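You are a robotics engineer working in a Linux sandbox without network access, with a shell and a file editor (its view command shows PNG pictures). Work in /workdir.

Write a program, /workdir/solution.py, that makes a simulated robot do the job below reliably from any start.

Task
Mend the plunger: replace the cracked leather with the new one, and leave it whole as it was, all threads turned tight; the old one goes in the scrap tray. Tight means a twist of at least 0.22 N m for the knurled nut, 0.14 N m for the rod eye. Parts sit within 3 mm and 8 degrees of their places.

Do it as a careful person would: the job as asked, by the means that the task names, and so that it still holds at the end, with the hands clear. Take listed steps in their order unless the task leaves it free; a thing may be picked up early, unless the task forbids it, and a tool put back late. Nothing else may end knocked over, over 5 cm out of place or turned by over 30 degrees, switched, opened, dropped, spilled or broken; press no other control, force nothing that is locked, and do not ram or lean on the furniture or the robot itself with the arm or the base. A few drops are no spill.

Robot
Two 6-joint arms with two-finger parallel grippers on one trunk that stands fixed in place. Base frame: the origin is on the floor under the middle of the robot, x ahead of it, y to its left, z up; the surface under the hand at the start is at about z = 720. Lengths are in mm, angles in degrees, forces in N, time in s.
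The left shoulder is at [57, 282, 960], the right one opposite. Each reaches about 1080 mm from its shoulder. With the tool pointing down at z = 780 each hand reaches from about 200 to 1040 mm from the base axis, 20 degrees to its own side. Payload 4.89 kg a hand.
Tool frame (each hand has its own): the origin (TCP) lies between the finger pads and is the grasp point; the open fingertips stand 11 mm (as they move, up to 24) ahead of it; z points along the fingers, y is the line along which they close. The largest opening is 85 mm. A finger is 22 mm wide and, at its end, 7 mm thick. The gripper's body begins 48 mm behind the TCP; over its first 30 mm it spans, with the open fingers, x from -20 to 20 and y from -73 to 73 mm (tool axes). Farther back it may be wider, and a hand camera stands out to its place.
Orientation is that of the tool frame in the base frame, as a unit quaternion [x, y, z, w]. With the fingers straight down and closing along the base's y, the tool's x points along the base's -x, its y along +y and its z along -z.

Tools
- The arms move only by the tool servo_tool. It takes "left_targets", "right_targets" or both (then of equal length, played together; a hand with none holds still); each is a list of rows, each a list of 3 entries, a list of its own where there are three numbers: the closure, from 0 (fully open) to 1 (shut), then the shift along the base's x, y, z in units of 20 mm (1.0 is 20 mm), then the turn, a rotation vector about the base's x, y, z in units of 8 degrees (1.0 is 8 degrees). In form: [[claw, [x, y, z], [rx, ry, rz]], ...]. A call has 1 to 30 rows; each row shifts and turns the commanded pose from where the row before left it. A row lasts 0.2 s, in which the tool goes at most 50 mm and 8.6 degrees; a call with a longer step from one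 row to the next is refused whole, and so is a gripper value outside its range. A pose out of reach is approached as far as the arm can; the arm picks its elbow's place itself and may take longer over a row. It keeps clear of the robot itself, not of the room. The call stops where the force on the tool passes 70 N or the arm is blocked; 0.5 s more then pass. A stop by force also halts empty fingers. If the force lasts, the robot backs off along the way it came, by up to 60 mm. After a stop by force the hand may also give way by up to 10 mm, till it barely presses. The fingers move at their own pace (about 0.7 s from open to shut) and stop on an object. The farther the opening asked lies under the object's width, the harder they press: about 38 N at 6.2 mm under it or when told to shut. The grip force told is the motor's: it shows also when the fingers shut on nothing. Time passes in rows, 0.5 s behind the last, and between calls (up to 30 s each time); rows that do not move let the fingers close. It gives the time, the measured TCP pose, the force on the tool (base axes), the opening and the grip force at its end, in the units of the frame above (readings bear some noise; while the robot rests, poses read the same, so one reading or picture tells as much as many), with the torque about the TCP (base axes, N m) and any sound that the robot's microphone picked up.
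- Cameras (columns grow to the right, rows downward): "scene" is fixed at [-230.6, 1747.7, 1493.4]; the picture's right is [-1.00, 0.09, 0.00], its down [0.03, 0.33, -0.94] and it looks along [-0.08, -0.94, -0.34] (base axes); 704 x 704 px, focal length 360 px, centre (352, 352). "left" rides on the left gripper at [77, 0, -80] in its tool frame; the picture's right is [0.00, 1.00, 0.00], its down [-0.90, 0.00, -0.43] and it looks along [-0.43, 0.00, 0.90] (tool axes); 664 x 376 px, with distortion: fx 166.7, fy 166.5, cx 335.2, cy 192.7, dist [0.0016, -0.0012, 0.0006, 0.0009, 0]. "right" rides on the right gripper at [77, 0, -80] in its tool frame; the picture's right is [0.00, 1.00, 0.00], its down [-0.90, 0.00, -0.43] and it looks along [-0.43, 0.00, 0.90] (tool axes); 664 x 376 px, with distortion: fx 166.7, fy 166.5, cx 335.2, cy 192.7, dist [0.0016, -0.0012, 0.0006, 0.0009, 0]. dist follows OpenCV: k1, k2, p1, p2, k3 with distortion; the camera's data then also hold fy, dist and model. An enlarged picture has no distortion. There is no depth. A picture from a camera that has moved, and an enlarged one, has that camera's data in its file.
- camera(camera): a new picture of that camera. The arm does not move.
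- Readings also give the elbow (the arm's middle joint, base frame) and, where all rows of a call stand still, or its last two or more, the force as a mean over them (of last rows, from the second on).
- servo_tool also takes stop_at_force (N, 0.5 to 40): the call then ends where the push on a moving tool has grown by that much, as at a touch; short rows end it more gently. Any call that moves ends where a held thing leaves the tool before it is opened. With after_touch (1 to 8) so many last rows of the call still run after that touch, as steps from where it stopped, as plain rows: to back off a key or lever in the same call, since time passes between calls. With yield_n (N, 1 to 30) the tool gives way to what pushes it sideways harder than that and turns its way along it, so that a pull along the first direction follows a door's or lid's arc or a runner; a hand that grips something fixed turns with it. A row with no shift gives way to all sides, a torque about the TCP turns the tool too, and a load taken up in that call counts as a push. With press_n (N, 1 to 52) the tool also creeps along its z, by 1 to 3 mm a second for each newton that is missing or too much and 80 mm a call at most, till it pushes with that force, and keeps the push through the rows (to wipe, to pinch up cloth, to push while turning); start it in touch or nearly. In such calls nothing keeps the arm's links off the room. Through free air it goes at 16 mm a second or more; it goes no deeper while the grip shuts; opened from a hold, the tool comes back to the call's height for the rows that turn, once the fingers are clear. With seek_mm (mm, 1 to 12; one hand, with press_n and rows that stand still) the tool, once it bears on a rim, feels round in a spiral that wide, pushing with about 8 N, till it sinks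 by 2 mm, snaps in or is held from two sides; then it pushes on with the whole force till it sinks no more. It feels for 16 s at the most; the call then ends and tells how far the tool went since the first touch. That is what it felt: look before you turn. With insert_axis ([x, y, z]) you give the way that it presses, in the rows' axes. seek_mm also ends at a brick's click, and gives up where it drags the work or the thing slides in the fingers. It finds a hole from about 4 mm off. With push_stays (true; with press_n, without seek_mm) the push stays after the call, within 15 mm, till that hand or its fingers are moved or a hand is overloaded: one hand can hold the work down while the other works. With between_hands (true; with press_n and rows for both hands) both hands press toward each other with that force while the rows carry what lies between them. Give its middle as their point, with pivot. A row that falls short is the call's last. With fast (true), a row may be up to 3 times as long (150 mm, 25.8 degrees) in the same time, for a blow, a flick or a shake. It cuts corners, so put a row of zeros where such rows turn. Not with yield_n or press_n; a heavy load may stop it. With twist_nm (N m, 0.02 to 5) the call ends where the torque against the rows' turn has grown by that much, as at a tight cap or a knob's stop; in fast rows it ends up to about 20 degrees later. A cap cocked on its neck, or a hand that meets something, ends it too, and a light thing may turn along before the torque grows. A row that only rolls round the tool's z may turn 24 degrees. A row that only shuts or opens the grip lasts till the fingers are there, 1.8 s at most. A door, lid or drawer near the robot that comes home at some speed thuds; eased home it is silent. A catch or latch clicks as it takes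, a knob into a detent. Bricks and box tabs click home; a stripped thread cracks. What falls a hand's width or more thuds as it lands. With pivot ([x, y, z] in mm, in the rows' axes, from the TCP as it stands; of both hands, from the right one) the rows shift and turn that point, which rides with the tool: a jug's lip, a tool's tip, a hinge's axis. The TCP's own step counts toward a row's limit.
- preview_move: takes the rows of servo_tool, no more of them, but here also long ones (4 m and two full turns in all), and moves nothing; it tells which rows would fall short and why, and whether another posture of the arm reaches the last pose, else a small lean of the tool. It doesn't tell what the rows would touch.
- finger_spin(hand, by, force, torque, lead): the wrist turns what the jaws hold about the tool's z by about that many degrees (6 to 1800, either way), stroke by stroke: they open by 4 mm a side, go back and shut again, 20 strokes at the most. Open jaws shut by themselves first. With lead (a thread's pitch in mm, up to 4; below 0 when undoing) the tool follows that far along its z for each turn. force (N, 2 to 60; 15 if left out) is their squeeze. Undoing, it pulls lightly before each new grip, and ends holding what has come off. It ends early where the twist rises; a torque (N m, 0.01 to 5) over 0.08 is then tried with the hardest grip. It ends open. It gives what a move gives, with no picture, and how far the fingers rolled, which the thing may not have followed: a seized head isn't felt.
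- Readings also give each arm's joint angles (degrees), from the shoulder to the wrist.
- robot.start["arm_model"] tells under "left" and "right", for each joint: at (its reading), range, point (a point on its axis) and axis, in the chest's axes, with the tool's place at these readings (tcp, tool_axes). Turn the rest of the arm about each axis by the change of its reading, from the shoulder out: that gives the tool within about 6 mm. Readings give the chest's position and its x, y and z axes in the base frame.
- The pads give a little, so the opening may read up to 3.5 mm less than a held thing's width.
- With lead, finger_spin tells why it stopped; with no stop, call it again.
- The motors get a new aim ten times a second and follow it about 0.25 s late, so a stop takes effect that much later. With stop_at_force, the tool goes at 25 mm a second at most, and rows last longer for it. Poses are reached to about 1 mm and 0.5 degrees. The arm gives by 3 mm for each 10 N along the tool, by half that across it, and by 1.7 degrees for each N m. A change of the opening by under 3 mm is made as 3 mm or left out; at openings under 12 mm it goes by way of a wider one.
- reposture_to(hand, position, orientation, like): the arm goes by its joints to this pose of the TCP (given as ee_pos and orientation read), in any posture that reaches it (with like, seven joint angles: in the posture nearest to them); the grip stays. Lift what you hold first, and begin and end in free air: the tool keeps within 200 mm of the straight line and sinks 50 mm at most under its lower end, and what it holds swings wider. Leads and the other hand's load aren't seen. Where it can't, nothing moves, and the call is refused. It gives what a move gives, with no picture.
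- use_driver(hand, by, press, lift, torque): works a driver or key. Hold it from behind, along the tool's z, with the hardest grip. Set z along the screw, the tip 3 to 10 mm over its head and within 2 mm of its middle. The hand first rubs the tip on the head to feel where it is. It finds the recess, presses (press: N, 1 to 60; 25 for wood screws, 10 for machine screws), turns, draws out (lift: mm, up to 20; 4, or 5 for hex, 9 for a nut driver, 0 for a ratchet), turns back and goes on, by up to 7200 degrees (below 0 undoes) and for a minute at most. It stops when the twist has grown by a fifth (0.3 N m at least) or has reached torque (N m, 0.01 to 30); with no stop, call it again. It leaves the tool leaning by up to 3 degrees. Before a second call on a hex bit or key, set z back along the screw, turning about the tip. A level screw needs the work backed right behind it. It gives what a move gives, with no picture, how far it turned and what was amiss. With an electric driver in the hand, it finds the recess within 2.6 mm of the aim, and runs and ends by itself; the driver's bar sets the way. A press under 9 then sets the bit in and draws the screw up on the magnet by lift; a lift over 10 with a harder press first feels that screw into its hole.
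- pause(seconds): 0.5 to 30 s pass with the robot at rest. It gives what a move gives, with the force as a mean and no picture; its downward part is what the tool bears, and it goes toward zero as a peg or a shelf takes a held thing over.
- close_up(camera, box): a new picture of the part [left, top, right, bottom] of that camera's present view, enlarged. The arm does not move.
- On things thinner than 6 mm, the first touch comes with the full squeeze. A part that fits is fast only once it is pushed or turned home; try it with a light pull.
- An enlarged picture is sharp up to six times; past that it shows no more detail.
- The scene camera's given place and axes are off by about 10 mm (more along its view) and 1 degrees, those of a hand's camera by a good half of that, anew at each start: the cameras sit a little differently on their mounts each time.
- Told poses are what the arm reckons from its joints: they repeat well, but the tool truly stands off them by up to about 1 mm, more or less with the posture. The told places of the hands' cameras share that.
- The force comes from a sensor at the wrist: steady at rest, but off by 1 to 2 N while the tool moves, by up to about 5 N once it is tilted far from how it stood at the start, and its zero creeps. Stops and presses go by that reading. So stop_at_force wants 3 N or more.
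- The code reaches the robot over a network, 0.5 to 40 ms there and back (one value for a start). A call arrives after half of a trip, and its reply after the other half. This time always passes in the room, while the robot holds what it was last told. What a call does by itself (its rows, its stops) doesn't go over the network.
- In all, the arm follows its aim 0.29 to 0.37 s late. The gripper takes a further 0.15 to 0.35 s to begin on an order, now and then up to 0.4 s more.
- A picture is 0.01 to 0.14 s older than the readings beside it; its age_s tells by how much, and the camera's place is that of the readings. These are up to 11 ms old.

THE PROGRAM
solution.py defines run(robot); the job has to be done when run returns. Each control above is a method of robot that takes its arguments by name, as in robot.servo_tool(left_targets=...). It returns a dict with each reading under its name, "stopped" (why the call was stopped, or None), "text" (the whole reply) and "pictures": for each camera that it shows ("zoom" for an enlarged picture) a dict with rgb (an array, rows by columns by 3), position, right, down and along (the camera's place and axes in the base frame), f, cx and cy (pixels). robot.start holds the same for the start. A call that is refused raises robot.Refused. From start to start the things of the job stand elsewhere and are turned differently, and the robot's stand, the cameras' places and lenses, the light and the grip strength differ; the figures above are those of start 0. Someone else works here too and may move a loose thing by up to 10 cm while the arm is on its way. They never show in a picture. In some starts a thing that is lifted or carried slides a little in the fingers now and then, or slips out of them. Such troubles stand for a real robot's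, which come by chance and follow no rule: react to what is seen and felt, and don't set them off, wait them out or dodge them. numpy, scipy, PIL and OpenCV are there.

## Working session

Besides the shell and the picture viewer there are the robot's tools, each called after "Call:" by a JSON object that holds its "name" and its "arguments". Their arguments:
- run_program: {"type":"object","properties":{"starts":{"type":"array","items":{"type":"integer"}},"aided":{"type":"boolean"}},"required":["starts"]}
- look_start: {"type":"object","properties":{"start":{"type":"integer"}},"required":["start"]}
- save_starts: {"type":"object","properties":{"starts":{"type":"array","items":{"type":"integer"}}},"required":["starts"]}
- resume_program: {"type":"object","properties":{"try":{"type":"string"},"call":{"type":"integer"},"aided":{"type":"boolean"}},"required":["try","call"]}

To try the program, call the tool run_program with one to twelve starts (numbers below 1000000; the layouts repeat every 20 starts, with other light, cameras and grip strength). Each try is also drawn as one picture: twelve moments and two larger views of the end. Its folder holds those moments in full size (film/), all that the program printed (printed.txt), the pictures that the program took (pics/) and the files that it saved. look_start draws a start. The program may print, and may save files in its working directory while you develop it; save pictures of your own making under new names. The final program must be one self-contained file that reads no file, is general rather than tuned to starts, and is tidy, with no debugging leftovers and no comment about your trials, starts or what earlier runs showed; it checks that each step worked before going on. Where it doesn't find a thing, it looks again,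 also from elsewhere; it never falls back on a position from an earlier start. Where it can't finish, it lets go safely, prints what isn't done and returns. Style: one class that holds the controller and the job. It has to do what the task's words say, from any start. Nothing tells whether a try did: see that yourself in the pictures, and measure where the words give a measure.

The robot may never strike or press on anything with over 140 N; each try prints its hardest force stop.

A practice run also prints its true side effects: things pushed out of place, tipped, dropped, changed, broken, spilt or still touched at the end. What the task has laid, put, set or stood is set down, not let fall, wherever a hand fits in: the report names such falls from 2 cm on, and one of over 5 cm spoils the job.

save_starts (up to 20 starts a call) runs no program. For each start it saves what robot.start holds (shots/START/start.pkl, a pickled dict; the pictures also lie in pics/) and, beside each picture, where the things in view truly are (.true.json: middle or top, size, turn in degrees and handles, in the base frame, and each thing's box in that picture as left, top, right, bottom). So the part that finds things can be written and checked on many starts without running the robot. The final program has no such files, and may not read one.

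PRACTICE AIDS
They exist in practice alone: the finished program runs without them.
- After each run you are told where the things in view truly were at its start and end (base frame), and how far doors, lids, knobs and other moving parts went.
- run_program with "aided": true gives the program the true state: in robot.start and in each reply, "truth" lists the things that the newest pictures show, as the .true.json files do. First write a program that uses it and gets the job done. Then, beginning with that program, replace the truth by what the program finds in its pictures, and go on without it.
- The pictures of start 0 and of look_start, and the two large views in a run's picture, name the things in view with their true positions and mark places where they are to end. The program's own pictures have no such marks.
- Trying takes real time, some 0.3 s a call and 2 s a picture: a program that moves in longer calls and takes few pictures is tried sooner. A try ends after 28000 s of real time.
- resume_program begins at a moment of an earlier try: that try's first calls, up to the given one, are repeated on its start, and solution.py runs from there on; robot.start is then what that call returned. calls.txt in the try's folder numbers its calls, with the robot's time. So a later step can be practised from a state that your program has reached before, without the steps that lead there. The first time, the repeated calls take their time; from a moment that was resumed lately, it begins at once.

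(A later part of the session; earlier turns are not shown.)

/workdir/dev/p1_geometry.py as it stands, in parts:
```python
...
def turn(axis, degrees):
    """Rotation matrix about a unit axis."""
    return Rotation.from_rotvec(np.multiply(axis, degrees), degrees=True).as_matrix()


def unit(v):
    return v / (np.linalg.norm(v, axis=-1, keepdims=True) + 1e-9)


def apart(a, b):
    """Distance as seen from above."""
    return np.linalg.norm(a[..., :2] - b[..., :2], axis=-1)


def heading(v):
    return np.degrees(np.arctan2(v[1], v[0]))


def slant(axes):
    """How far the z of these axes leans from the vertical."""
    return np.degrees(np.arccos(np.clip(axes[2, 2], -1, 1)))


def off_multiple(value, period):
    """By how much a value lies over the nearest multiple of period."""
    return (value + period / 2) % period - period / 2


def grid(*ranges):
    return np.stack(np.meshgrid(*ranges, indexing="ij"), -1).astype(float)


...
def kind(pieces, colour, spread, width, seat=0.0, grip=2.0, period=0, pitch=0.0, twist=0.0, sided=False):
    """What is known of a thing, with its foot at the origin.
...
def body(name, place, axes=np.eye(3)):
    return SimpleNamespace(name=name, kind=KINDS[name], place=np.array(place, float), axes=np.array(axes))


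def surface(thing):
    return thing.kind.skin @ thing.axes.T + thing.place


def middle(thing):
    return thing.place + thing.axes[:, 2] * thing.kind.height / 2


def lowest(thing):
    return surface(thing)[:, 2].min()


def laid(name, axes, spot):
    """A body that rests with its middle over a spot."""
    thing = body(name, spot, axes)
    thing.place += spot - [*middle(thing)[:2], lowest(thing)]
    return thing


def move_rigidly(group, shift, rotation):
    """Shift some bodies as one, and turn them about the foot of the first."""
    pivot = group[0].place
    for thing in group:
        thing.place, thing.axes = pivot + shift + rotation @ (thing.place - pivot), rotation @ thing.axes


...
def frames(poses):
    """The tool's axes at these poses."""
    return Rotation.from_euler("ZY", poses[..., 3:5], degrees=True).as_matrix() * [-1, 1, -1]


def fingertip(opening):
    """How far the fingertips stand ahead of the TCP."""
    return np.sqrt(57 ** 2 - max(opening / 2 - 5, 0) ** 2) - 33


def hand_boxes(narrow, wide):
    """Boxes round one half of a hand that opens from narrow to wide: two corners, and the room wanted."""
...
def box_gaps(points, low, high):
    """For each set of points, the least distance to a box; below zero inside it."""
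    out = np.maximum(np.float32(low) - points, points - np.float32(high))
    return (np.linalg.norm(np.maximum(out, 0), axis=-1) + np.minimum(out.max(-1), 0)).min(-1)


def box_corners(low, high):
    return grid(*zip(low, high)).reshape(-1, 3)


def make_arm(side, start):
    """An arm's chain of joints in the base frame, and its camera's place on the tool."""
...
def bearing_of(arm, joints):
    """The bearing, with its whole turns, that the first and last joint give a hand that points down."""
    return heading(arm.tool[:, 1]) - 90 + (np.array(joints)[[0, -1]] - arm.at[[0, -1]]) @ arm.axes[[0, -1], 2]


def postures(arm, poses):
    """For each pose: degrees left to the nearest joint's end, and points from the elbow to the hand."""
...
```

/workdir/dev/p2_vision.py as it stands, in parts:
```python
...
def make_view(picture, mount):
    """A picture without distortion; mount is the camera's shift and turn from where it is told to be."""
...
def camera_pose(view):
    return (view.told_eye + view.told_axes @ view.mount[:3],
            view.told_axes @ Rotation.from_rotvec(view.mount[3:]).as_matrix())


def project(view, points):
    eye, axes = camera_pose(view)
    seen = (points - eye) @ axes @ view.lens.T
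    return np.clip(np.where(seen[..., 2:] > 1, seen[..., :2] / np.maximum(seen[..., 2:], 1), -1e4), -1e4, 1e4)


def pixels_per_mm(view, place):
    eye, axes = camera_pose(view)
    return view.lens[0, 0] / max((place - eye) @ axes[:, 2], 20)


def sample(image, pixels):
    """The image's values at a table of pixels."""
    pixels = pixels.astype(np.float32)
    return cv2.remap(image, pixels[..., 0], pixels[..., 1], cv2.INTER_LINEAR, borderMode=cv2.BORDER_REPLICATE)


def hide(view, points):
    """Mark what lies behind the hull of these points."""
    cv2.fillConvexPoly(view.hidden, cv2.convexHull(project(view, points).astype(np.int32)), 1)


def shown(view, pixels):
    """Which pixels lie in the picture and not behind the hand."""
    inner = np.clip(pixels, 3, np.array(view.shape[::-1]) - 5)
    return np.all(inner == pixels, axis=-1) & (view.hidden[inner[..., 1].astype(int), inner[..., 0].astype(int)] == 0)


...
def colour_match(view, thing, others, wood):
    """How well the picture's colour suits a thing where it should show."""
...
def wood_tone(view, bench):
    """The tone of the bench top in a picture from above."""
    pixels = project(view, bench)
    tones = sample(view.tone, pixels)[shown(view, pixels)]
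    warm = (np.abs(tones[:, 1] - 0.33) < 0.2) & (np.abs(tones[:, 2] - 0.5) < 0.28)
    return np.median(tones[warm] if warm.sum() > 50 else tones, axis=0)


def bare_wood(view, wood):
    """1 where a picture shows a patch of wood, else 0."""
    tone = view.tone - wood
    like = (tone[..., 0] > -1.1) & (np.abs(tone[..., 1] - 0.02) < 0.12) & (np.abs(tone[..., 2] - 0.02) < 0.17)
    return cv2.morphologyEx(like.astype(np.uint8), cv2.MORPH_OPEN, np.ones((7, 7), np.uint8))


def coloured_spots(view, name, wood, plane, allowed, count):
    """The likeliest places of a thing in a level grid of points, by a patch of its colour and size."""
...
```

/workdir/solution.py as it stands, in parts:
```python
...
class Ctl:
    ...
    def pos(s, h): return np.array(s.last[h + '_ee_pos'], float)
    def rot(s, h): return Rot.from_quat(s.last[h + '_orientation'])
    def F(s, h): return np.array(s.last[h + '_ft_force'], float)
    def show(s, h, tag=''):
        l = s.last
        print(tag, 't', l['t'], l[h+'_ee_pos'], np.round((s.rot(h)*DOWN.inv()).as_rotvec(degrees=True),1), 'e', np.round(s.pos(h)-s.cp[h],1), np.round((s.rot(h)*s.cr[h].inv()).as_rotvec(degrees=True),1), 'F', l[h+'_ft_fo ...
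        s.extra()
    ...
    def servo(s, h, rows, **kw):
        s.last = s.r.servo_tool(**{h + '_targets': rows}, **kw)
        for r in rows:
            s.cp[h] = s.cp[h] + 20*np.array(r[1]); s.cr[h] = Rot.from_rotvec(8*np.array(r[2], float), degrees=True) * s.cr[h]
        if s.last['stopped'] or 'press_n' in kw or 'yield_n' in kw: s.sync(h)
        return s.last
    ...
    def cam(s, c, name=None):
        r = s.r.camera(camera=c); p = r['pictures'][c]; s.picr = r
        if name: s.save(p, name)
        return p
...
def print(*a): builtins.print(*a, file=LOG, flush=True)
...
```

```bash
cd /workdir && cat > dev/p3_job.py <<'E'

# ---------------------------------------------------------------- the job

BENCH_HEIGHT, BOARD_HEIGHT = 720.0, 10.0
ABOVE_LEATHER = (FOLLOWER, NUT, DISC, WEIGHT, EYE)
THREAD_TURNS = 6
BENCH, ROD = "bench", "rod"
REST = {"left": np.array([430.0, 330, 1150, 0, 0]), "right": np.array([430.0, -330, 1150, 0, 0])}
BLOCKED = 50.0
FAIR_FIT, GOOD_FIT = 0.42, 0.6


class PlungerJob:
    """The controller of both arms, which work in turn, and the steps of the job."""

    def __init__(self, robot):
        self.robot, self.state = robot, robot.start
        self.arms = [make_arm(side, robot.start) for side in ("right", "left")]
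        self.arm = self.arms[0]
        self.bench = BENCH_HEIGHT
        self.things, self.seen_in, self.tight = {}, {}, set()
        self.hold = self.board = self.ring_heading = None
        self.zero = np.zeros(6)
        self.taken = np.zeros((0, 3))
        self.space = grid(np.arange(280, 1100, 20), np.arange(-720, 721, 20), self.bench + np.arange(0, 300, 20))
        self.empty = np.zeros(self.space.shape[:3], bool)

    # ------------------------------------------------------------ readings and moves

    def read(self, name):
        return np.array(self.state[f"{self.arm.side}_{name}"], float)

    def tool_axes(self):
        return Rotation.from_quat(self.read("orientation")).as_matrix()

    def pose(self):
        axes = self.tool_axes()
        rough = bearing_of(self.arm, self.read("joint angles"))
        bearing = rough + off_multiple(heading(axes[:, 1]) - 90 - rough, 360)
        return np.r_[self.read("ee_pos"), bearing, np.degrees(np.arctan2(axes[2, 0], -axes[2, 2]))]

    def load(self):
        """Force and torque on the tool, less what was read before the last grip."""
        return np.r_[self.read("ft_force"), self.read("moment")] - self.zero

    def room(self, way):
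        """How far the wrist can still roll: anticlockwise from above if way is 1, clockwise if -1."""
        roll = self.read("joint angles")[-1] * np.sign(self.arm.axes[5, 2])
        return np.abs(self.arm.range[5]).min() - 7 - way * roll

    def send(self, steps, **options):
        """Play steps of (shift, turn) and tell whether they were stopped. A held part is kept track of."""
        rows = [[self.arm.claw, (step[:3] / 20).tolist(), (step[3:] / 8).tolist()] for step in np.array(steps, float)]
        for first in range(0, len(rows), 30):
            self.state = self.robot.servo_tool(**{self.arm.side + "_targets": rows[first:first + 30]}, **options)
            if self.hold:
                hold, thing = self.hold, self.things[self.hold.name]
                thing.place, thing.axes = self.read("ee_pos") + self.tool_axes() @ hold.place, self.tool_axes() @ hold.axes
                if self.read("opening") < hold.width - 7 or "left the tool" in (self.state["stopped"] or ""):
                    self.hold = None
                    raise InterruptedError(f"the {hold.name} slipped out of the fingers")
            if self.state["stopped"]:
                return True
        return False

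    def glide(self, goal, exact=False):
        """Go straight to a pose through free air."""
        start = self.pose()
        change = goal - start
        count = int(max(np.linalg.norm(change[:3]) / (28 if self.hold else 45), np.linalg.norm(change[3:]) / 8)) + 1
        path = np.linspace(start, goal, count + 1)
        axes = np.concatenate([[self.tool_axes()], frames(path[1:])])
        turns = Rotation.from_matrix(axes[1:] @ axes[:-1].transpose(0, 2, 1)).as_rotvec(degrees=True)
        stopped = self.send(np.c_[np.diff(path[:, :3], axis=0), turns])
        miss = np.abs(self.pose() - goal).max()
        if stopped or miss > 6:
            raise InterruptedError(f"the {self.arm.side} hand did not get where it was sent")
        if exact and miss > 0.6:
            self.glide(goal)

    def travel(self, goal):
        """Go to a pose by way of the lowest level at which the way across is clear."""
        start, opening = self.pose(), self.read("opening") if self.hold else 85
        count = int(max(apart(start, goal) / 20, np.abs(goal - start)[3:].max() / 12)) + 2
        ways = []
        for level in max(start[2], goal[2]) + np.arange(0, 301, 30):
            across = np.linspace(start, goal, count)
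            across[:, 2] = level
            ways.append((self.crowding(self.arm, across, opening, opening, carried=self.hold).max(), level, across))
            if ways[-1][0] < 0.15:
                break
        crowded, _, across = min(ways)
        if crowded >= BLOCKED:
            raise InterruptedError(f"the {self.arm.side} hand has no free way")
        for corner in (across[0], across[-1], goal):
            if np.abs(corner - self.pose()).max() > 1.5:
                self.glide(corner)

    def sink(self, depth, beyond=0.0):
        """Go down by feel, gently at both ends; tell whether something was touched."""
        marks = [0.0]
        while marks[-1] < depth + beyond:
            marks.append(marks[-1] + (1.5 if depth - marks[-1] < 9 else 2.5 if marks[-1] < 12 else 5))
        steps = np.diff(np.minimum(marks, depth + beyond))
        return self.send([[0, 0, -step, 0, 0, 0] for step in steps], stop_at_force=3.5)

    def rise(self, height):
        """Go up by feel."""
        count = int(height / 5) + 1
        if height > 1 and self.send([[0, 0, height / count, 0, 0, 0]] * count, stop_at_force=12):
            raise InterruptedError("something holds the hand down")

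    def roll(self, degrees, lead=0.0, pace=23.5, still=0, **options):
        """Turn about the vertical, rising by lead for each turn anticlockwise; tell whether it was stopped."""
        count = int(abs(degrees) / pace) + 1
        step = np.array([0, 0, lead / 360, 0, 0, 1]) * degrees / count
        return self.send([step] * count + [np.zeros(6)] * still, **options)

    def open_to(self, opening):
        self.hold, self.arm.claw = None, float(np.clip(1 - opening / 85, 0, 1))
        self.send([np.zeros(6)])

    def grip(self, thing, width):
        """Shut the fingers on a thing that lies between them."""
        self.zero += self.load()
        self.open_to(0)
        if abs(self.read("opening") - width) > 5:
            self.open_to(width + 18)
            raise InterruptedError(f"the fingers missed the {thing.name}")
        self.hold = self.in_tool(thing, self.read("ee_pos"), self.tool_axes(), width)
        self.hold.place[1] -= middle(self.hold)[1]

    @staticmethod
    def in_tool(thing, tcp, axes, width):
        """A thing as a hand in this pose holds it."""
        hold = body(thing.name, (thing.place - tcp) @ axes, axes.T @ thing.axes)
        hold.width = width
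        return hold

    def use(self, arm):
        """Make this the working arm, with the other at rest and the plunger measured by its camera."""
        if arm is not self.arm:
            self.travel(REST[self.arm.side])
            self.arm = arm
            if arm.rod is not None:
                self.adopt(arm.rod)
        if arm.rod is None:
            self.calibrate()

    # ------------------------------------------------------------ room to move

    def obstacles(self, arm, skip):
        """Points on known things, on whatever else stands on the bench, and on the resting arm."""
        solid = np.logical_and.accumulate(~self.empty, axis=2)
        for thing in self.things.values():
            solid[apart(self.space[:, :, 0], thing.place) < thing.kind.size + 25] = False
        inner = np.all([np.roll(solid, step, axis) for step in (-1, 1) for axis in range(3)], axis=0)
        points = [self.space[solid & ~inner & (self.space[..., 2] > self.bench + 10)], self.taken]
        points += [surface(thing) for name, thing in self.things.items() if name != skip]
        if self.board is not None:
            top = grid(*[np.arange(-70, 71, 7)] * 2, [0]).reshape(-1, 3)
            points.append(self.board + top[np.linalg.norm(top, axis=1) < 72])
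        other = self.arms[arm is self.arms[0]]
        rest = REST[other.side]
        spine = np.vstack([postures(other, rest[None])[1][0], rest[:3] + np.outer([30, 80], UP)])
        points.append((spine[:, None] + 65 * unit(grid(*[(-1, 0, 1)] * 3).reshape(-1, 3))).reshape(-1, 3))
        return np.vstack(points)

    def crowding(self, arm, poses, narrow, wide, skip=None, carried=None):
        """For each pose: 0 with room all round, more near things, BLOCKED or more where it cannot be taken."""
        tree = cKDTree(self.obstacles(arm, carried.name if carried else skip))
        spare, links = postures(arm, poses)
        boxes, costs = hand_boxes(narrow, wide), np.full(len(poses), np.inf)
        wanted = np.array([room for _, _, room in boxes] + [30, 12])
        for k in np.flatnonzero(spare > 4):
            tcp, axes = poses[k, :3], frames(poses[k])
            near = np.vstack([tree.data[tree.query_ball_point(tcp - 50 * axes[:, 2], 140)] - tcp, [[0, 0, 999]]]) @ axes
            folded = np.c_[near[:, 0], np.abs(near[:, 1]), near[:, 2]]
            gaps = [min(box_gaps(folded, low, high), (box_corners(low, high) @ axes[2]).min() + tcp[2] - self.bench)
                    for low, high, _ in boxes]
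            gaps += [tree.query(links[k], distance_upper_bound=90)[0].min() - 50, np.inf]
            if carried:
                skin = carried.kind.skin
                gaps[-1] = box_gaps((near - carried.place) @ carried.axes, skin.min(0), skin.max(0))
            costs[k] = (np.maximum(1 - np.array(gaps) / wanted, 0) ** 2).sum() + BLOCKED * (min(gaps) < 0.3)
        return costs + 0.3 * np.maximum(1 - spare / 20, 0) ** 2

    def free_spot(self, name):
        """A place on the bench near the stand, with room round it."""
        stand = self.things[STAND].place
        spots = stand + grid(np.arange(-280, 41, 20), np.arange(-280, 281, 20), [0]).reshape(-1, 3)
        points = self.obstacles(self.arm, name)
        room = cKDTree(points[points[:, 2] < self.bench + 200, :2]).query(spots[:, :2])[0]
        return spots[np.argmin(apart(spots, stand) + 0.4 * spots[:, 0] + 8 * np.maximum(85 - room, 0))]

    # ------------------------------------------------------------ seeing

    def masked(self, view):
        """Mark the fingers and what they hold in a view."""
        tcp, axes, opening = self.read("ee_pos"), self.tool_axes(), float(self.read("opening"))
        for (low, high, _), ahead in zip(hand_boxes(opening, opening), (2, 4, 18)):
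            corners = box_corners(np.subtract(low, 2), np.add(high, (2, 2, ahead)))
            for side in (-1, 1):
                hide(view, corners * [1, side, 1] @ axes.T + tcp)
        if self.hold:
            hide(view, surface(self.things[self.hold.name]))
        return view

    def note_empty(self, view):
        """Where wood shows, the space before it is empty."""
        pixels = project(view, self.space.reshape(-1, self.space.shape[2], 3))
        wood = (sample(bare_wood(view, self.arm.wood), pixels) > 0) & shown(view, pixels)
        self.empty |= wood.reshape(self.empty.shape) & (self.space[..., 2] < camera_pose(view)[0][2] - 60)

    def overview(self):
        side = self.arm.side
        view = self.masked(make_view(self.robot.camera(camera=side)["pictures"][side], self.arm.mount))
        self.note_empty(view)
        return view

    def close_up(self, group, margin):
        """An enlarged picture of some bodies, or None if they are not in view."""
        arm, axes = self.arm, self.tool_axes()
        camera = SimpleNamespace(told_eye=self.read("ee_pos") + axes @ arm.camera_place, told_axes=axes @ arm.camera_axes,
                                 lens=arm.lens, mount=arm.mount)
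        pixels = project(camera, np.vstack([surface(thing) for thing in group]))
        size, centre = np.array(arm.shape[::-1]), np.median(pixels, axis=0)
        if np.any(centre < 5) or np.any(centre > size - 5):
            return None
        margin *= pixels_per_mm(camera, middle(group[0]))
        box = np.clip([pixels.min(0) - margin, pixels.max(0) + margin], 0, size)
        reply = self.robot.close_up(camera=arm.side, box=[int(edge) for edge in box.ravel()])
        return make_view(reply["pictures"]["zoom"], arm.mount)

    def look_at(self, target, elevation, distance, bearing):
        """Aim the camera at a point from about this bearing; tell whether there is room for that."""
        poses = grid([0], [0], [0], bearing + np.arange(-180, 181, 20), [elevation - 65]).reshape(-1, 5)
        poses[:, :3] = target - frames(poses) @ (self.arm.camera_place + distance * self.arm.camera_axes[:, 2])
        costs = self.crowding(self.arm, poses, 85, 85) + 0.01 * np.abs(poses[:, 3] - bearing)
        if costs.min() < BLOCKED:
            self.arm.claw = 0.0
            self.travel(poses[costs.argmin()])
        return costs.min() < BLOCKED

    def around_rod(self, thing, within=6.0):
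        stand = self.things.get(STAND)
        return (stand is not None and thing.kind.seat > 0 and apart(thing.place, stand.place) < within
                and thing.place[2] > stand.place[2] + 45)

    def lies_on(self, name, place):
        """Whether a place is over the stand's base or the tray."""
        thing = self.things.get(name)
        return thing is not None and np.all(np.abs((place - thing.place) @ thing.axes)[:2] < thing.kind.skin.max(0)[:2])

    def floor_at(self, place):
        return self.bench + 24 * self.lies_on(STAND, place) + 4 * self.lies_on(TRAY, place)

    def match(self, views, guess, reach):
        """Fit a guess to the views, square it up with what it rests on, and tell how well it suits them."""
        others = [thing for name, thing in self.things.items() if name != guess.name]
        if not guess.kind.seat:
            share = fit(views, [guess], SLIDING, reach, others)
        elif self.around_rod(guess):
            share = fit(views, [guess], np.diag([0.4, 0.4, 6, 0.003, 0.003, 0.2]), reach, others)
            share *= self.around_rod(guess, 5.0)
        else:
            share = fit(views, [guess], LOOSE, reach, others)
            floors = np.array([self.floor_at(middle(guess)), self.bench + BOARD_HEIGHT])
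            floor = floors[np.abs(floors - lowest(guess)).argmin()]
            if abs(off_multiple(slant(guess.axes), 180)) < 7 and abs(lowest(guess) - floor) < 5:
                level = turn(UP, heading(guess.axes[:, 0])) @ turn(AHEAD, 180 * (guess.axes[2, 2] < 0))
                settled = laid(guess.name, level, np.r_[middle(guess)[:2], floor])
                guess.place, guess.axes = settled.place, settled.axes
                share = fit(views, [guess], SLIDING, 5, others)
            share *= lowest(guess) > self.bench - 8
        return share * (colour_match(views[-1], guess, others, self.arm.wood) > 0.02)

    def best_guess(self, guesses, reach, earlier=()):
        """Photograph the place of some guesses and give the one that suits it, if any does."""
        view = self.close_up(guesses, reach + 4)
        if view is None:
            return None
        views, scores = [*earlier, self.masked(view)], []
        for guess in guesses:
            scores.append(self.match(views, guess, reach))
            if scores[0] > GOOD_FIT:
                break
        if max(scores) < FAIR_FIT:
            return None
        self.seen_in[guesses[0].name] = view
        return guesses[int(np.argmax(scores))]

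    def attitudes(self, name):
        """The ways in which a thing may have come to rest."""
        part = KINDS[name]
        ways = [turn(UP, yaw) for yaw in range(0, part.period or 1, 20)]
        if part.seat:
            whole = part.sided or name == OLD
            ways += [turn(UP, yaw) @ turn(LEFT, 90) for yaw in range(0, 360 if whole else 180, 24)]
            ways += [turn(AHEAD, 180)] * (whole and not part.period)
        return ways

    def recognise(self, name):
        """Look for a thing from where the hand is: at its last place, on the rod, then by its colour."""
        known, part, found = self.things.get(name), KINDS[name], None
        if known and self.around_rod(known, 70):
            stand = self.things[STAND].place
            heights = np.arange(part.seat, KINDS[STAND].height, THREAD_TURNS * part.pitch or 12)
            ways = [turn(UP, heading(known.axes[:, 0]) + yaw) for yaw in range(0, part.period or 1, 30)]
            found = self.best_guess([body(name, stand + UP * z, axes) for z in heights for axes in ways], 7)
        elif known and lowest(known) < self.bench + 40:
            found = self.best_guess([body(name, known.place, known.axes)], 15)
        if found:
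            return found
        plane = grid(np.arange(300, 1080, 4), np.arange(-700, 701, 4), [self.bench + min(part.height / 2, 20)])[:, :, 0]
        view = self.overview()
        on_bench = cKDTree(self.space[self.empty[:, :, 0], 0]).query(plane, distance_upper_bound=100)[0] < 100
        for spot in coloured_spots(view, name, self.arm.wood, plane, on_bench, 3):
            spot = np.r_[spot[:2], self.floor_at(spot) if part.seat else self.bench]
            found = self.best_guess([laid(name, axes, spot) for axes in self.attitudes(name)], 20)
            if found:
                return found
        return None

    def adopt(self, found):
        """Take a thing's place as known. What is on the rod goes with the stand."""
        if found.name == STAND and STAND in self.things:
            group = self.plunger()
            move_rigidly(group, found.place - group[0].place, found.axes @ group[0].axes.T)
            return
        if self.around_rod(found):
            seat = self.things[STAND].place + UP * found.kind.seat
            found.place = seat if found.place[2] < seat[2] + 4 else np.r_[seat[:2], found.place[2]]
            found.axes = turn(UP, heading(found.axes[:, 0]))
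        if found.name == NEW and abs(lowest(found) - self.bench - BOARD_HEIGHT) < 3:
            self.board = np.r_[found.place[:2], self.bench + BOARD_HEIGHT]
        self.things[found.name] = found

    def plunger(self):
        held = self.hold and self.things[self.hold.name]
        return [self.things[STAND]] + [thing for thing in self.things.values() if self.around_rod(thing) and thing is not held]

    def viewpoints(self, name):
        """Bring the camera to one view after another: of a thing's last place, then of the whole bench."""
        known, views = self.things.get(name), []
        if known and self.around_rod(known, 70):
            target = self.things[STAND].place + 95 * UP
            views += [(target, 42, 250, bearing) for bearing in (0, 100, -100)]
        else:
            yield
        if known:
            target = np.r_[known.place[:2], self.bench]
            views += [(target, 60, 260, 0), (target, 70, 440, 0), (target, 60, 300, 120), (target, 60, 300, -120)]
        views += [(np.array([x, y, self.bench]), 70, 440, 0) for y in (0, -280, 280) for x in (720, 520)]
        for view in views:
            if self.look_at(*view):
                yield

    def find(self, name):
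        """Look for a thing till it is seen, with the other hand too."""
        for arm in sorted(self.arms, key=lambda arm: arm is not self.arm):
            if arm is not self.arm and STAND in self.things:
                self.use(arm)
            for _ in self.viewpoints(name):
                found = self.recognise(name)
                if found:
                    return self.adopt(found)
        raise RuntimeError(f"the {name} is nowhere to be seen")

    def calibrate(self):
        """Find the plunger's place and the camera's seat on the hand together, from several sides."""
        group, views = self.plunger(), []
        for view in ((68, 330, 0), (60, 240, 110), (85, 260, -110), (42, 250, 0)):
            if self.look_at(group[0].place + 95 * UP, *view):
                self.overview()
                views.append(self.masked(self.close_up(group, 20)))
        for reach in (20, 3):
            share = fit(views, group, np.diag([20, 20, 10, 0, 0, 0.1]), reach, mount_play=MOUNT_PLAY)
        if len(views) < 3 or share < FAIR_FIT:
            self.arm.mount[:] = 0
            raise InterruptedError("the plunger could not be measured")
        if abs(group[0].place[2] - self.bench) < 4:
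            move_rigidly(group, UP * (self.bench - group[0].place[2]), np.eye(3))
            fit(views, group, SLIDING, 3, mount_play=MOUNT_PLAY)
        self.bench = group[0].place[2]
        self.arm.rod = body(STAND, group[0].place, group[0].axes)

    def check_stand(self):
        """Make sure that the stand is still where it was measured."""
        found = self.recognise(STAND)
        if found and apart(found.place, self.things[STAND].place) > 3.5:
            self.adopt(found)
            for arm in self.arms:
                arm.rod = None

    def check_hold(self):
        """See how the held part sits in the fingers now."""
        hold, axes = self.hold, self.tool_axes()
        guess = body(hold.name, self.things[hold.name].place, self.things[hold.name].axes)
        freedom = np.kron(np.eye(2), axes) * [5, 0.5, 8, 0.003, 0.15, 0.003]
        if fit([self.close_up([guess], 16)], [guess], freedom, 12) > FAIR_FIT:
            self.things[hold.name] = guess
            self.hold = self.in_tool(guess, self.read("ee_pos"), axes, hold.width)

    # ------------------------------------------------------------ choosing grips

    @staticmethod
    def grasp(thing, bearing, angle):
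        """The pose that grips a thing at this angle to its axis, and the width between the fingers."""
        part, foot, axis = thing.kind, thing.place, thing.axes[:, 2]
        if axis[2] < -0.5:
            foot, axis = foot + axis * part.height, -axis
        lean = np.degrees(np.arctan2(axis @ turn(UP, bearing)[:, 0], axis[2]))
        pose = np.array([0, 0, 0, bearing, lean + angle])
        axes, height = frames(pose), part.grip if abs(lean) < 30 else part.height / 4
        width = np.ptp(surface(thing)[part.skin[:, 2] > height] @ axes[:, 1])
        aside = -7 * np.clip(angle / 30, -1, 1)
        point = foot + axis * (height + (11 - abs(aside)) * abs(np.sin(np.radians(angle))))
        pose[:3] = point - axes @ [aside, 0, fingertip(width)]
        corner = pose[2] + fingertip(width) * axes[2, 2] - 11 * abs(axes[2, 0])
        pose[2] += max(lowest(thing) + 2 - corner, 0)
        return pose, width

    def destination(self, name, goal):
        """Where the foot of a part first comes to rest."""
        if goal == ROD:
            return self.things[STAND].place + UP * (KINDS[name].seat + THREAD_TURNS * KINDS[name].pitch)
        return self.things[TRAY].place + 4 * UP if goal == TRAY else self.free_spot(name)

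    @staticmethod
    def releases(hold, tilt, spot, bearings):
        """Poses that rest a held part squarely on a spot, at about this tilt."""
        axis = frames(np.array([0, 0, 0, 0, tilt])) @ hold.axes[:, 2]
        tilt -= off_multiple(np.degrees(np.arctan2(axis[0], axis[2])), 90)
        axes = frames(np.array([0, 0, 0, 0, tilt]))
        level = body(hold.name, axes @ hold.place, axes @ hold.axes)
        foot = np.r_[middle(level)[:2], lowest(level)]
        return np.array([[*(spot - turn(UP, bearing) @ foot), bearing, tilt] for bearing in bearings])

    def best_release(self, arm, hold, tilt, goal, spot, bearing):
        """The pose with most room in which to set a held part down, and how crowded it is."""
        bearings, screwed = np.arange(-240, 241, 15), goal == ROD and hold.kind.pitch
        if screwed and hold.kind.period:
            ring = heading(frames(np.array([0, 0, 0, 0, tilt])) @ hold.axes[:, 0])
            bearings = self.ring_heading - ring + np.arange(-540, 541, hold.kind.period)
        poses = self.releases(hold, tilt, spot, bearings)
        costs = np.max([self.crowding(arm, poses + [0, 0, 3, -turned, 0], hold.width, hold.width + 14, hold.name)
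                        for turned in ((0, 90) if screwed else (0,))], axis=0)
        costs += 0.0006 * np.abs(bearings - bearing)
        return costs.min(), poses[costs.argmin()]

    def plan(self, name, goal):
        """The best arm, bearing and angle with which to take a part to its goal, and the tilt to end with."""
        thing, spot, plans = self.things[name], self.destination(name, goal), []
        tipped = abs(thing.axes[2, 2]) < np.cos(np.radians(12))
        first = heading(thing.axes[:, 2]) if tipped else heading(thing.axes[:, 0]) + 90
        bearings = first + np.arange(-540, 541, 180 if tipped or thing.kind.period else 15)
        bearings = bearings[np.abs(bearings) < 250]
        screwed = thing.kind.pitch and self.around_rod(thing)
        overturned = thing.kind.sided and thing.axes[2, 2] < -0.5
        angles = (0,) if screwed or thing.kind.pitch and goal == ROD else (0, 17, -17, 35, -35, 48, -48)
        for arm in self.arms:
            now = self.pose()[3] if arm is self.arm else 0
            for angle in angles[-2:] if overturned else angles:
                poses, widths = map(np.array, zip(*(self.grasp(thing, bearing, angle) for bearing in bearings)))
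                costs = self.crowding(arm, poses, widths[0], widths[0] + 18, name) + BLOCKED * (np.abs(poses[:, 4]) > 60)
                costs += 0.0006 * np.abs(bearings - now) + 0.001 * bearings * bool(screwed)
                best = costs.argmin()
                if costs[best] < BLOCKED:
                    tilt = angle - 90 * np.sign(angle) * overturned
                    hold = self.in_tool(thing, poses[best, :3], frames(poses[best]), widths[best])
                    cost = costs[best] + self.best_release(arm, hold, tilt, goal, spot, bearings[best])[0]
                    cost += 0.004 * abs(angle) + 0.1 * (angle < 0) + 0.6 * (arm is not self.arm)
                    plans.append(SimpleNamespace(cost=cost, arm=arm, bearing=bearings[best], angle=angle, tilt=tilt))
        return min((plan for plan in plans if plan.cost < BLOCKED), key=lambda plan: plan.cost, default=None)

    # ------------------------------------------------------------ threads

    def comes_free(self):
        """Pull lightly at the held part; tell whether it follows."""
        self.send([[0, 0, 4, 0, 0, 0]] + [np.zeros(6)] * 3)
        free = self.load()[2] > -3.5
        if not free:
            self.send([[0, 0, -4, 0, 0, 0]])
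        return free

    def regrip(self, way, turns, slack):
        """Let go of a part that is this many turns up its thread, roll back and grip it again.

        The jaws may meet the eye's ring up to slack degrees askew and turn it on; that is given.
        """
        thing, width = self.things[self.hold.name], self.hold.width
        part, back, gained = thing.kind, self.room(-way), 0.0
        if part.period:
            whole = (back + slack) // part.period * part.period
            back, gained = min(back, whole), max(whole - back, 0)
        goal = self.pose()[3] - way * back
        thing.place = self.things[STAND].place + UP * (part.seat + part.pitch * np.clip(turns, 0, THREAD_TURNS))
        thing.axes = turn(UP, goal + 90 if part.period else 0)
        self.open_to(max(width + 12, 42))
        self.glide(np.r_[self.pose()[:4], 0]) if abs(self.pose()[4]) > 0.7 else None
        self.roll(goal - self.pose()[3])
        self.glide(self.grasp(thing, goal, 0)[0] + [0, 0, 1.5 * (way < 0), 0, 0])
        self.grip(thing, width)
        return gained

    def unscrew(self):
        """Turn the held part up its thread till it comes free."""
        thing = self.things[self.hold.name]
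        turns = (thing.place[2] - self.bench - thing.kind.seat) / thing.kind.pitch
        self.tight.discard(thing.name)
        for _ in range(2 * THREAD_TURNS):
            stroke = self.room(1)
            if self.roll(stroke, thing.kind.pitch, twist_nm=1.2):
                raise InterruptedError(f"the {thing.name} will not turn")
            turns += stroke / 360
            if turns > THREAD_TURNS - 0.5 and self.comes_free():
                return
            turns += self.regrip(1, turns, 25) / 360
        raise InterruptedError(f"the {thing.name} does not come off its thread")

    def start_thread(self):
        """Press the held part on its thread and turn till a pull shows that it has caught; give the turn."""
        for _ in range(3):
            thing, stroke = self.things[self.hold.name], min(90, self.room(-1))
            self.send([[0, 0, -2.5, 0, 0, 0]])
            pivot = (thing.place - self.read("ee_pos")).tolist()
            cocked = self.roll(-stroke, thing.kind.pitch, pace=8, pivot=pivot, twist_nm=0.25)
            self.send([[0, 0, 2.5, 0, 0, 0]])
            if not cocked and not self.comes_free():
                return stroke
            if cocked or self.room(-1) < 30:
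                break
            self.sink(4, 6)
        raise InterruptedError(f"the {self.hold.name} does not catch on its thread")

    def screw_down(self):
        """Run the held part down its thread and turn it tight."""
        name, part = self.hold.name, self.hold.kind
        left = 360 * THREAD_TURNS - self.start_thread()
        left -= self.regrip(-1, left / 360, 25)
        while left > -540:
            if self.room(-1) < 20:
                left -= self.regrip(-1, left / 360, 25 if left > 90 else 0)
            before = self.pose()[3]
            if left > 60:
                snug = self.roll(-min(self.room(-1), left - 45), part.pitch, twist_nm=0.2)
            else:
                snug = self.roll(-min(self.room(-1), 75), part.pitch, pace=3, twist_nm=0.1)
            tight = snug and self.tighten()
            left -= before - self.pose()[3]
            if tight and left > 270:
                raise InterruptedError(f"the {name} jams before it is home")
            if tight:
                return self.tight.add(name)
        raise InterruptedError(f"the {name} does not get tight")

    def tighten(self):
        """Turn on in small steps, reading the twist at rest; tell whether the thread is well past tight."""
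        needed, twists = self.hold.kind.twist, [0.0]
        while len(twists) < 30 and self.room(-1) > 2:
            self.roll(-3 if twists[-1] < needed else -1.5, still=2)
            twists.append(self.load()[5])
            if twists[-1] > 2.4 * needed or len(twists) > 5 and max(twists[-4:]) < 0.4 * needed:
                break
        return twists[-1] > (1.5 if len(twists) == 30 else 2.4) * needed

    # ------------------------------------------------------------ taking and putting

    def clear_height(self, thing):
        """The height that fingertips or a carried part must pass to be clear of a thing, or of the rod."""
        top = surface(thing)[:, 2].max()
        return max(top, self.bench + KINDS[STAND].height) if self.around_rod(thing) else top

    def take(self, name, plan):
        """Grip a part, free it from its thread and lift it clear."""
        self.use(plan.arm)
        thing = self.things[name]
        pose, width = self.grasp(thing, plan.bearing, plan.angle)
        level = self.clear_height(thing) + 45
        self.arm.claw = float(np.clip(1 - max(width + 18, 42) / 85, 0, 1))
        self.travel(np.r_[pose[:2], level, pose[3:]])
        was = middle(thing)
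        if self.around_rod(thing):
            self.check_stand()
        else:
            thing = self.best_guess([body(name, thing.place, thing.axes)], 10, [self.seen_in[name]])
        if thing is None or np.linalg.norm(middle(thing) - was) > 15:
            raise InterruptedError(f"the {name} is not where it was seen")
        self.adopt(thing)
        pose, width = self.grasp(thing, plan.bearing, plan.angle)
        self.glide(np.r_[pose[:2], level - 12, pose[3:]], exact=True)
        if self.sink(self.pose()[2] - pose[2]):
            self.taken = np.vstack([self.taken, self.read("ee_pos") + self.tool_axes() @ [0, width / 2 + 12, fingertip(width)]])
            raise InterruptedError(f"the fingers met something beside the {name}")
        self.grip(thing, width)
        on_rod = self.around_rod(thing)
        if on_rod and thing.kind.pitch:
            self.unscrew()
        self.rise(self.bench + KINDS[STAND].height + 10 - lowest(thing) if on_rod else 10)
        self.check_hold()

    def put(self, goal, tilt):
        """Carry the held part to its goal, lower it till it rests, screw it down if need be and let go."""
        name = self.hold.name
        spot = self.destination(name, goal)
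        crowded, pose = self.best_release(self.arm, self.hold, tilt, goal, spot, self.pose()[3])
        if crowded >= BLOCKED:
            raise InterruptedError(f"there is no room to set the {name} down")
        entry = {ROD: self.bench + KINDS[STAND].height, TRAY: self.bench + KINDS[TRAY].height, BENCH: self.bench + 10}[goal]
        self.travel(pose + [0, 0, entry + 25 - spot[2], 0, 0])
        self.check_hold()
        if goal == ROD:
            self.check_stand()
        elif goal == TRAY:
            self.adopt(self.recognise(TRAY) or self.things[TRAY])
        spot = spot if goal == BENCH else self.destination(name, goal)
        pose = self.releases(self.hold, tilt, spot, [pose[3]])[0]
        if apart(pose, self.pose()) > 15:
            self.travel(pose + [0, 0, entry + 25 - spot[2], 0, 0])
        self.glide(pose + [0, 0, entry + 7 - spot[2], 0, 0], exact=True)
        self.lower(spot, goal == ROD)
        if goal == ROD and KINDS[name].pitch:
            self.screw_down()
        self.release()

    def lower(self, spot, on_rod):
        """Lower the held part till it rests at a spot's height, feeling for the rod where it catches."""
        name = self.hold.name
        for _ in range(4):
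            touched = self.sink(lowest(self.things[name]) - spot[2], 12)
            if not touched or abs(lowest(self.things[name]) - spot[2]) > 2.5:
                self.check_hold()
            if touched and lowest(self.things[name]) - spot[2] < 2.5:
                return
            if touched and on_rod:
                self.send([np.zeros(6)] * 3, press_n=6, seek_mm=6, insert_axis=[0, 0, -1])
                self.send([[0, 0, 3.5, 0, 0, 0]])
            elif touched:
                self.taken = np.vstack([self.taken, spot])
                break
        raise InterruptedError(f"the {name} does not go down to its place")

    def release(self):
        """Open the fingers and draw the hand up clear."""
        thing = self.things[self.hold.name]
        self.open_to(max(self.hold.width + 14, 42))
        self.rise(self.clear_height(thing) + 40 - self.pose()[2])

    def let_go(self):
        """After trouble: set down what is still held, and bring the open hand up clear."""
        try:
            if self.hold and not self.around_rod(self.things[self.hold.name]):
                self.put(BENCH, self.pose()[4])
        except (InterruptedError, self.robot.Refused) as trouble:
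            print(f"Then {trouble}.")
        if self.hold:
            self.sink(lowest(self.things[self.hold.name]) - self.bench, 10)
            self.release()
        else:
            self.open_to(max(self.read("opening"), 42))
            self.rise(min(self.bench + 230 - self.pose()[2], 130))

    def is_at(self, thing, goal):
        if goal == ROD:
            seated = self.around_rod(thing) and thing.place[2] < self.bench + thing.kind.seat + 1
            return seated and (thing.name in self.tight or not thing.kind.pitch)
        if goal == TRAY:
            return self.lies_on(TRAY, middle(thing)) and lowest(thing) < self.bench + 10
        return slant(thing.axes) < 12 and apart(thing.place, self.things[STAND].place) > 100

    def persist(self, step, *arguments):
        """Repeat a step till it tells that its aim is reached."""
        for _ in range(10):
            try:
                if step(*arguments):
                    return
            except (InterruptedError, self.robot.Refused) as trouble:
                print(f"Trying again: {trouble}.")
                try:
                    self.let_go()
                except InterruptedError as trouble:
                    print(f"Then {trouble}.")
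        raise RuntimeError("it has been tried too often")

    def bring(self, name, goal):
        """Look where a part is; tell whether that is its goal, and if not, move it there or toward it."""
        self.use(self.arm)
        self.find(name)
        thing = self.things[name]
        if self.is_at(thing, goal):
            return True
        if name == EYE and self.ring_heading is None:
            self.ring_heading = heading(thing.axes[:, 0])
        if goal == TRAY:
            self.find(TRAY)
        for aim in (goal, BENCH) if slant(thing.axes) < 12 or goal == TRAY else (BENCH,):
            plan = self.plan(name, aim)
            if plan:
                self.take(name, plan)
                self.put(aim, plan.tilt)
                return False
        raise RuntimeError(f"no hand can get at the {name}")

    # ------------------------------------------------------------ the whole

    def survey(self):
        """Map the bench, rest one arm, and find the plunger, the tray and the new leather."""
        for arm in self.arms:
            self.arm = arm
            view = self.masked(make_view(self.robot.start["pictures"][arm.side], arm.mount))
            arm.wood = wood_tone(view, self.space[4:26, 20:53, 0])
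            self.note_empty(view)
        self.travel(REST[self.arm.side])
        self.arm = self.arms[0]
        self.find(STAND)
        stand = self.things[STAND]
        for name in (OLD, *ABOVE_LEATHER):
            self.things[name] = body(name, stand.place + UP * KINDS[name].seat, stand.axes)
        self.calibrate()
        self.look_at(stand.place, 68, 440, 0)
        self.find(TRAY)
        self.find(NEW)
        return True

    def mend(self):
        steps = [(name, BENCH) for name in reversed(ABOVE_LEATHER)] + [(OLD, TRAY)]
        steps += [(name, ROD) for name in (NEW, *ABOVE_LEATHER)]
        try:
            self.persist(self.survey)
            while steps:
                self.persist(self.bring, *steps[0])
                steps.pop(0)
            print("The plunger is mended, and the old leather lies in the scrap tray.")
        except RuntimeError as reason:
            print(f"Giving up: {reason}. Not done:", "; ".join(f"{name} to the {goal}" for name, goal in steps))
        try:
            self.travel(REST[self.arm.side])
        except (InterruptedError, self.robot.Refused) as trouble:
            print(f"The hand stays where it is: {trouble}.")


def run(robot):
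    PlungerJob(robot).mend()
E
cat > dev/build.py <<'E'
import sys
src = ''.join(open(f'/workdir/dev/{f}.py').read() for f in ('p1_geometry', 'p2_vision', 'p3_job'))
open('/workdir/dev/core.py', 'w').write(src)
for extra in sys.argv[1:]:
    src += '\n\n' + open(f'/workdir/dev/{extra}.py').read()
open('/workdir/solution.py', 'w').write(src)
compile(src, 'solution.py', 'exec')
print(len(src.splitlines()), 'lines')
E
python3 dev/build.py; python3 - <<'E'
import pickle
d=pickle.load(open('/workdir/shots/0/start.pkl','rb'))
print({k:v for k,v in d['pictures']['right'].items() if k!='rgb'})
d=pickle.load(open('/workdir/runs/008_start2/right_c0.pkl','rb'))
print({k:v for k,v in d.items() if k not in('last','reply')})
E
```

```text
1214 lines
{'position': array([ 454.3, -177.4, 1261.3]), 'right': array([-9.e-04,  1.e+00, -9.e-04]), 'down': array([0.9035, 0.0012, 0.4286]), 'along': array([ 4.286e-01, -4.000e-04, -9.035e-01]), 'f': 166.7, 'cx': 335.2, 'cy': 192.7, 'fy': 166.5, 'dist': array([ 0.0016, -0.0012,  0.0006,  0.0009,  0.    ]), 'model': 'radial', 'age_s': 0.032}
{'position': array([ 573.7, -119.6, 1130.2]), 'right': array([2.e-04, 1.e+00, 9.e-04]), 'down': array([ 9.041e-01, -6.000e-04,  4.274e-01]), 'along': array([ 4.274e-01,  8.000e-04, -9.041e-01]), 'f': 688.5, 'cx': 335.1, 'cy': 338.0, 'age_s': 0.022}
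```

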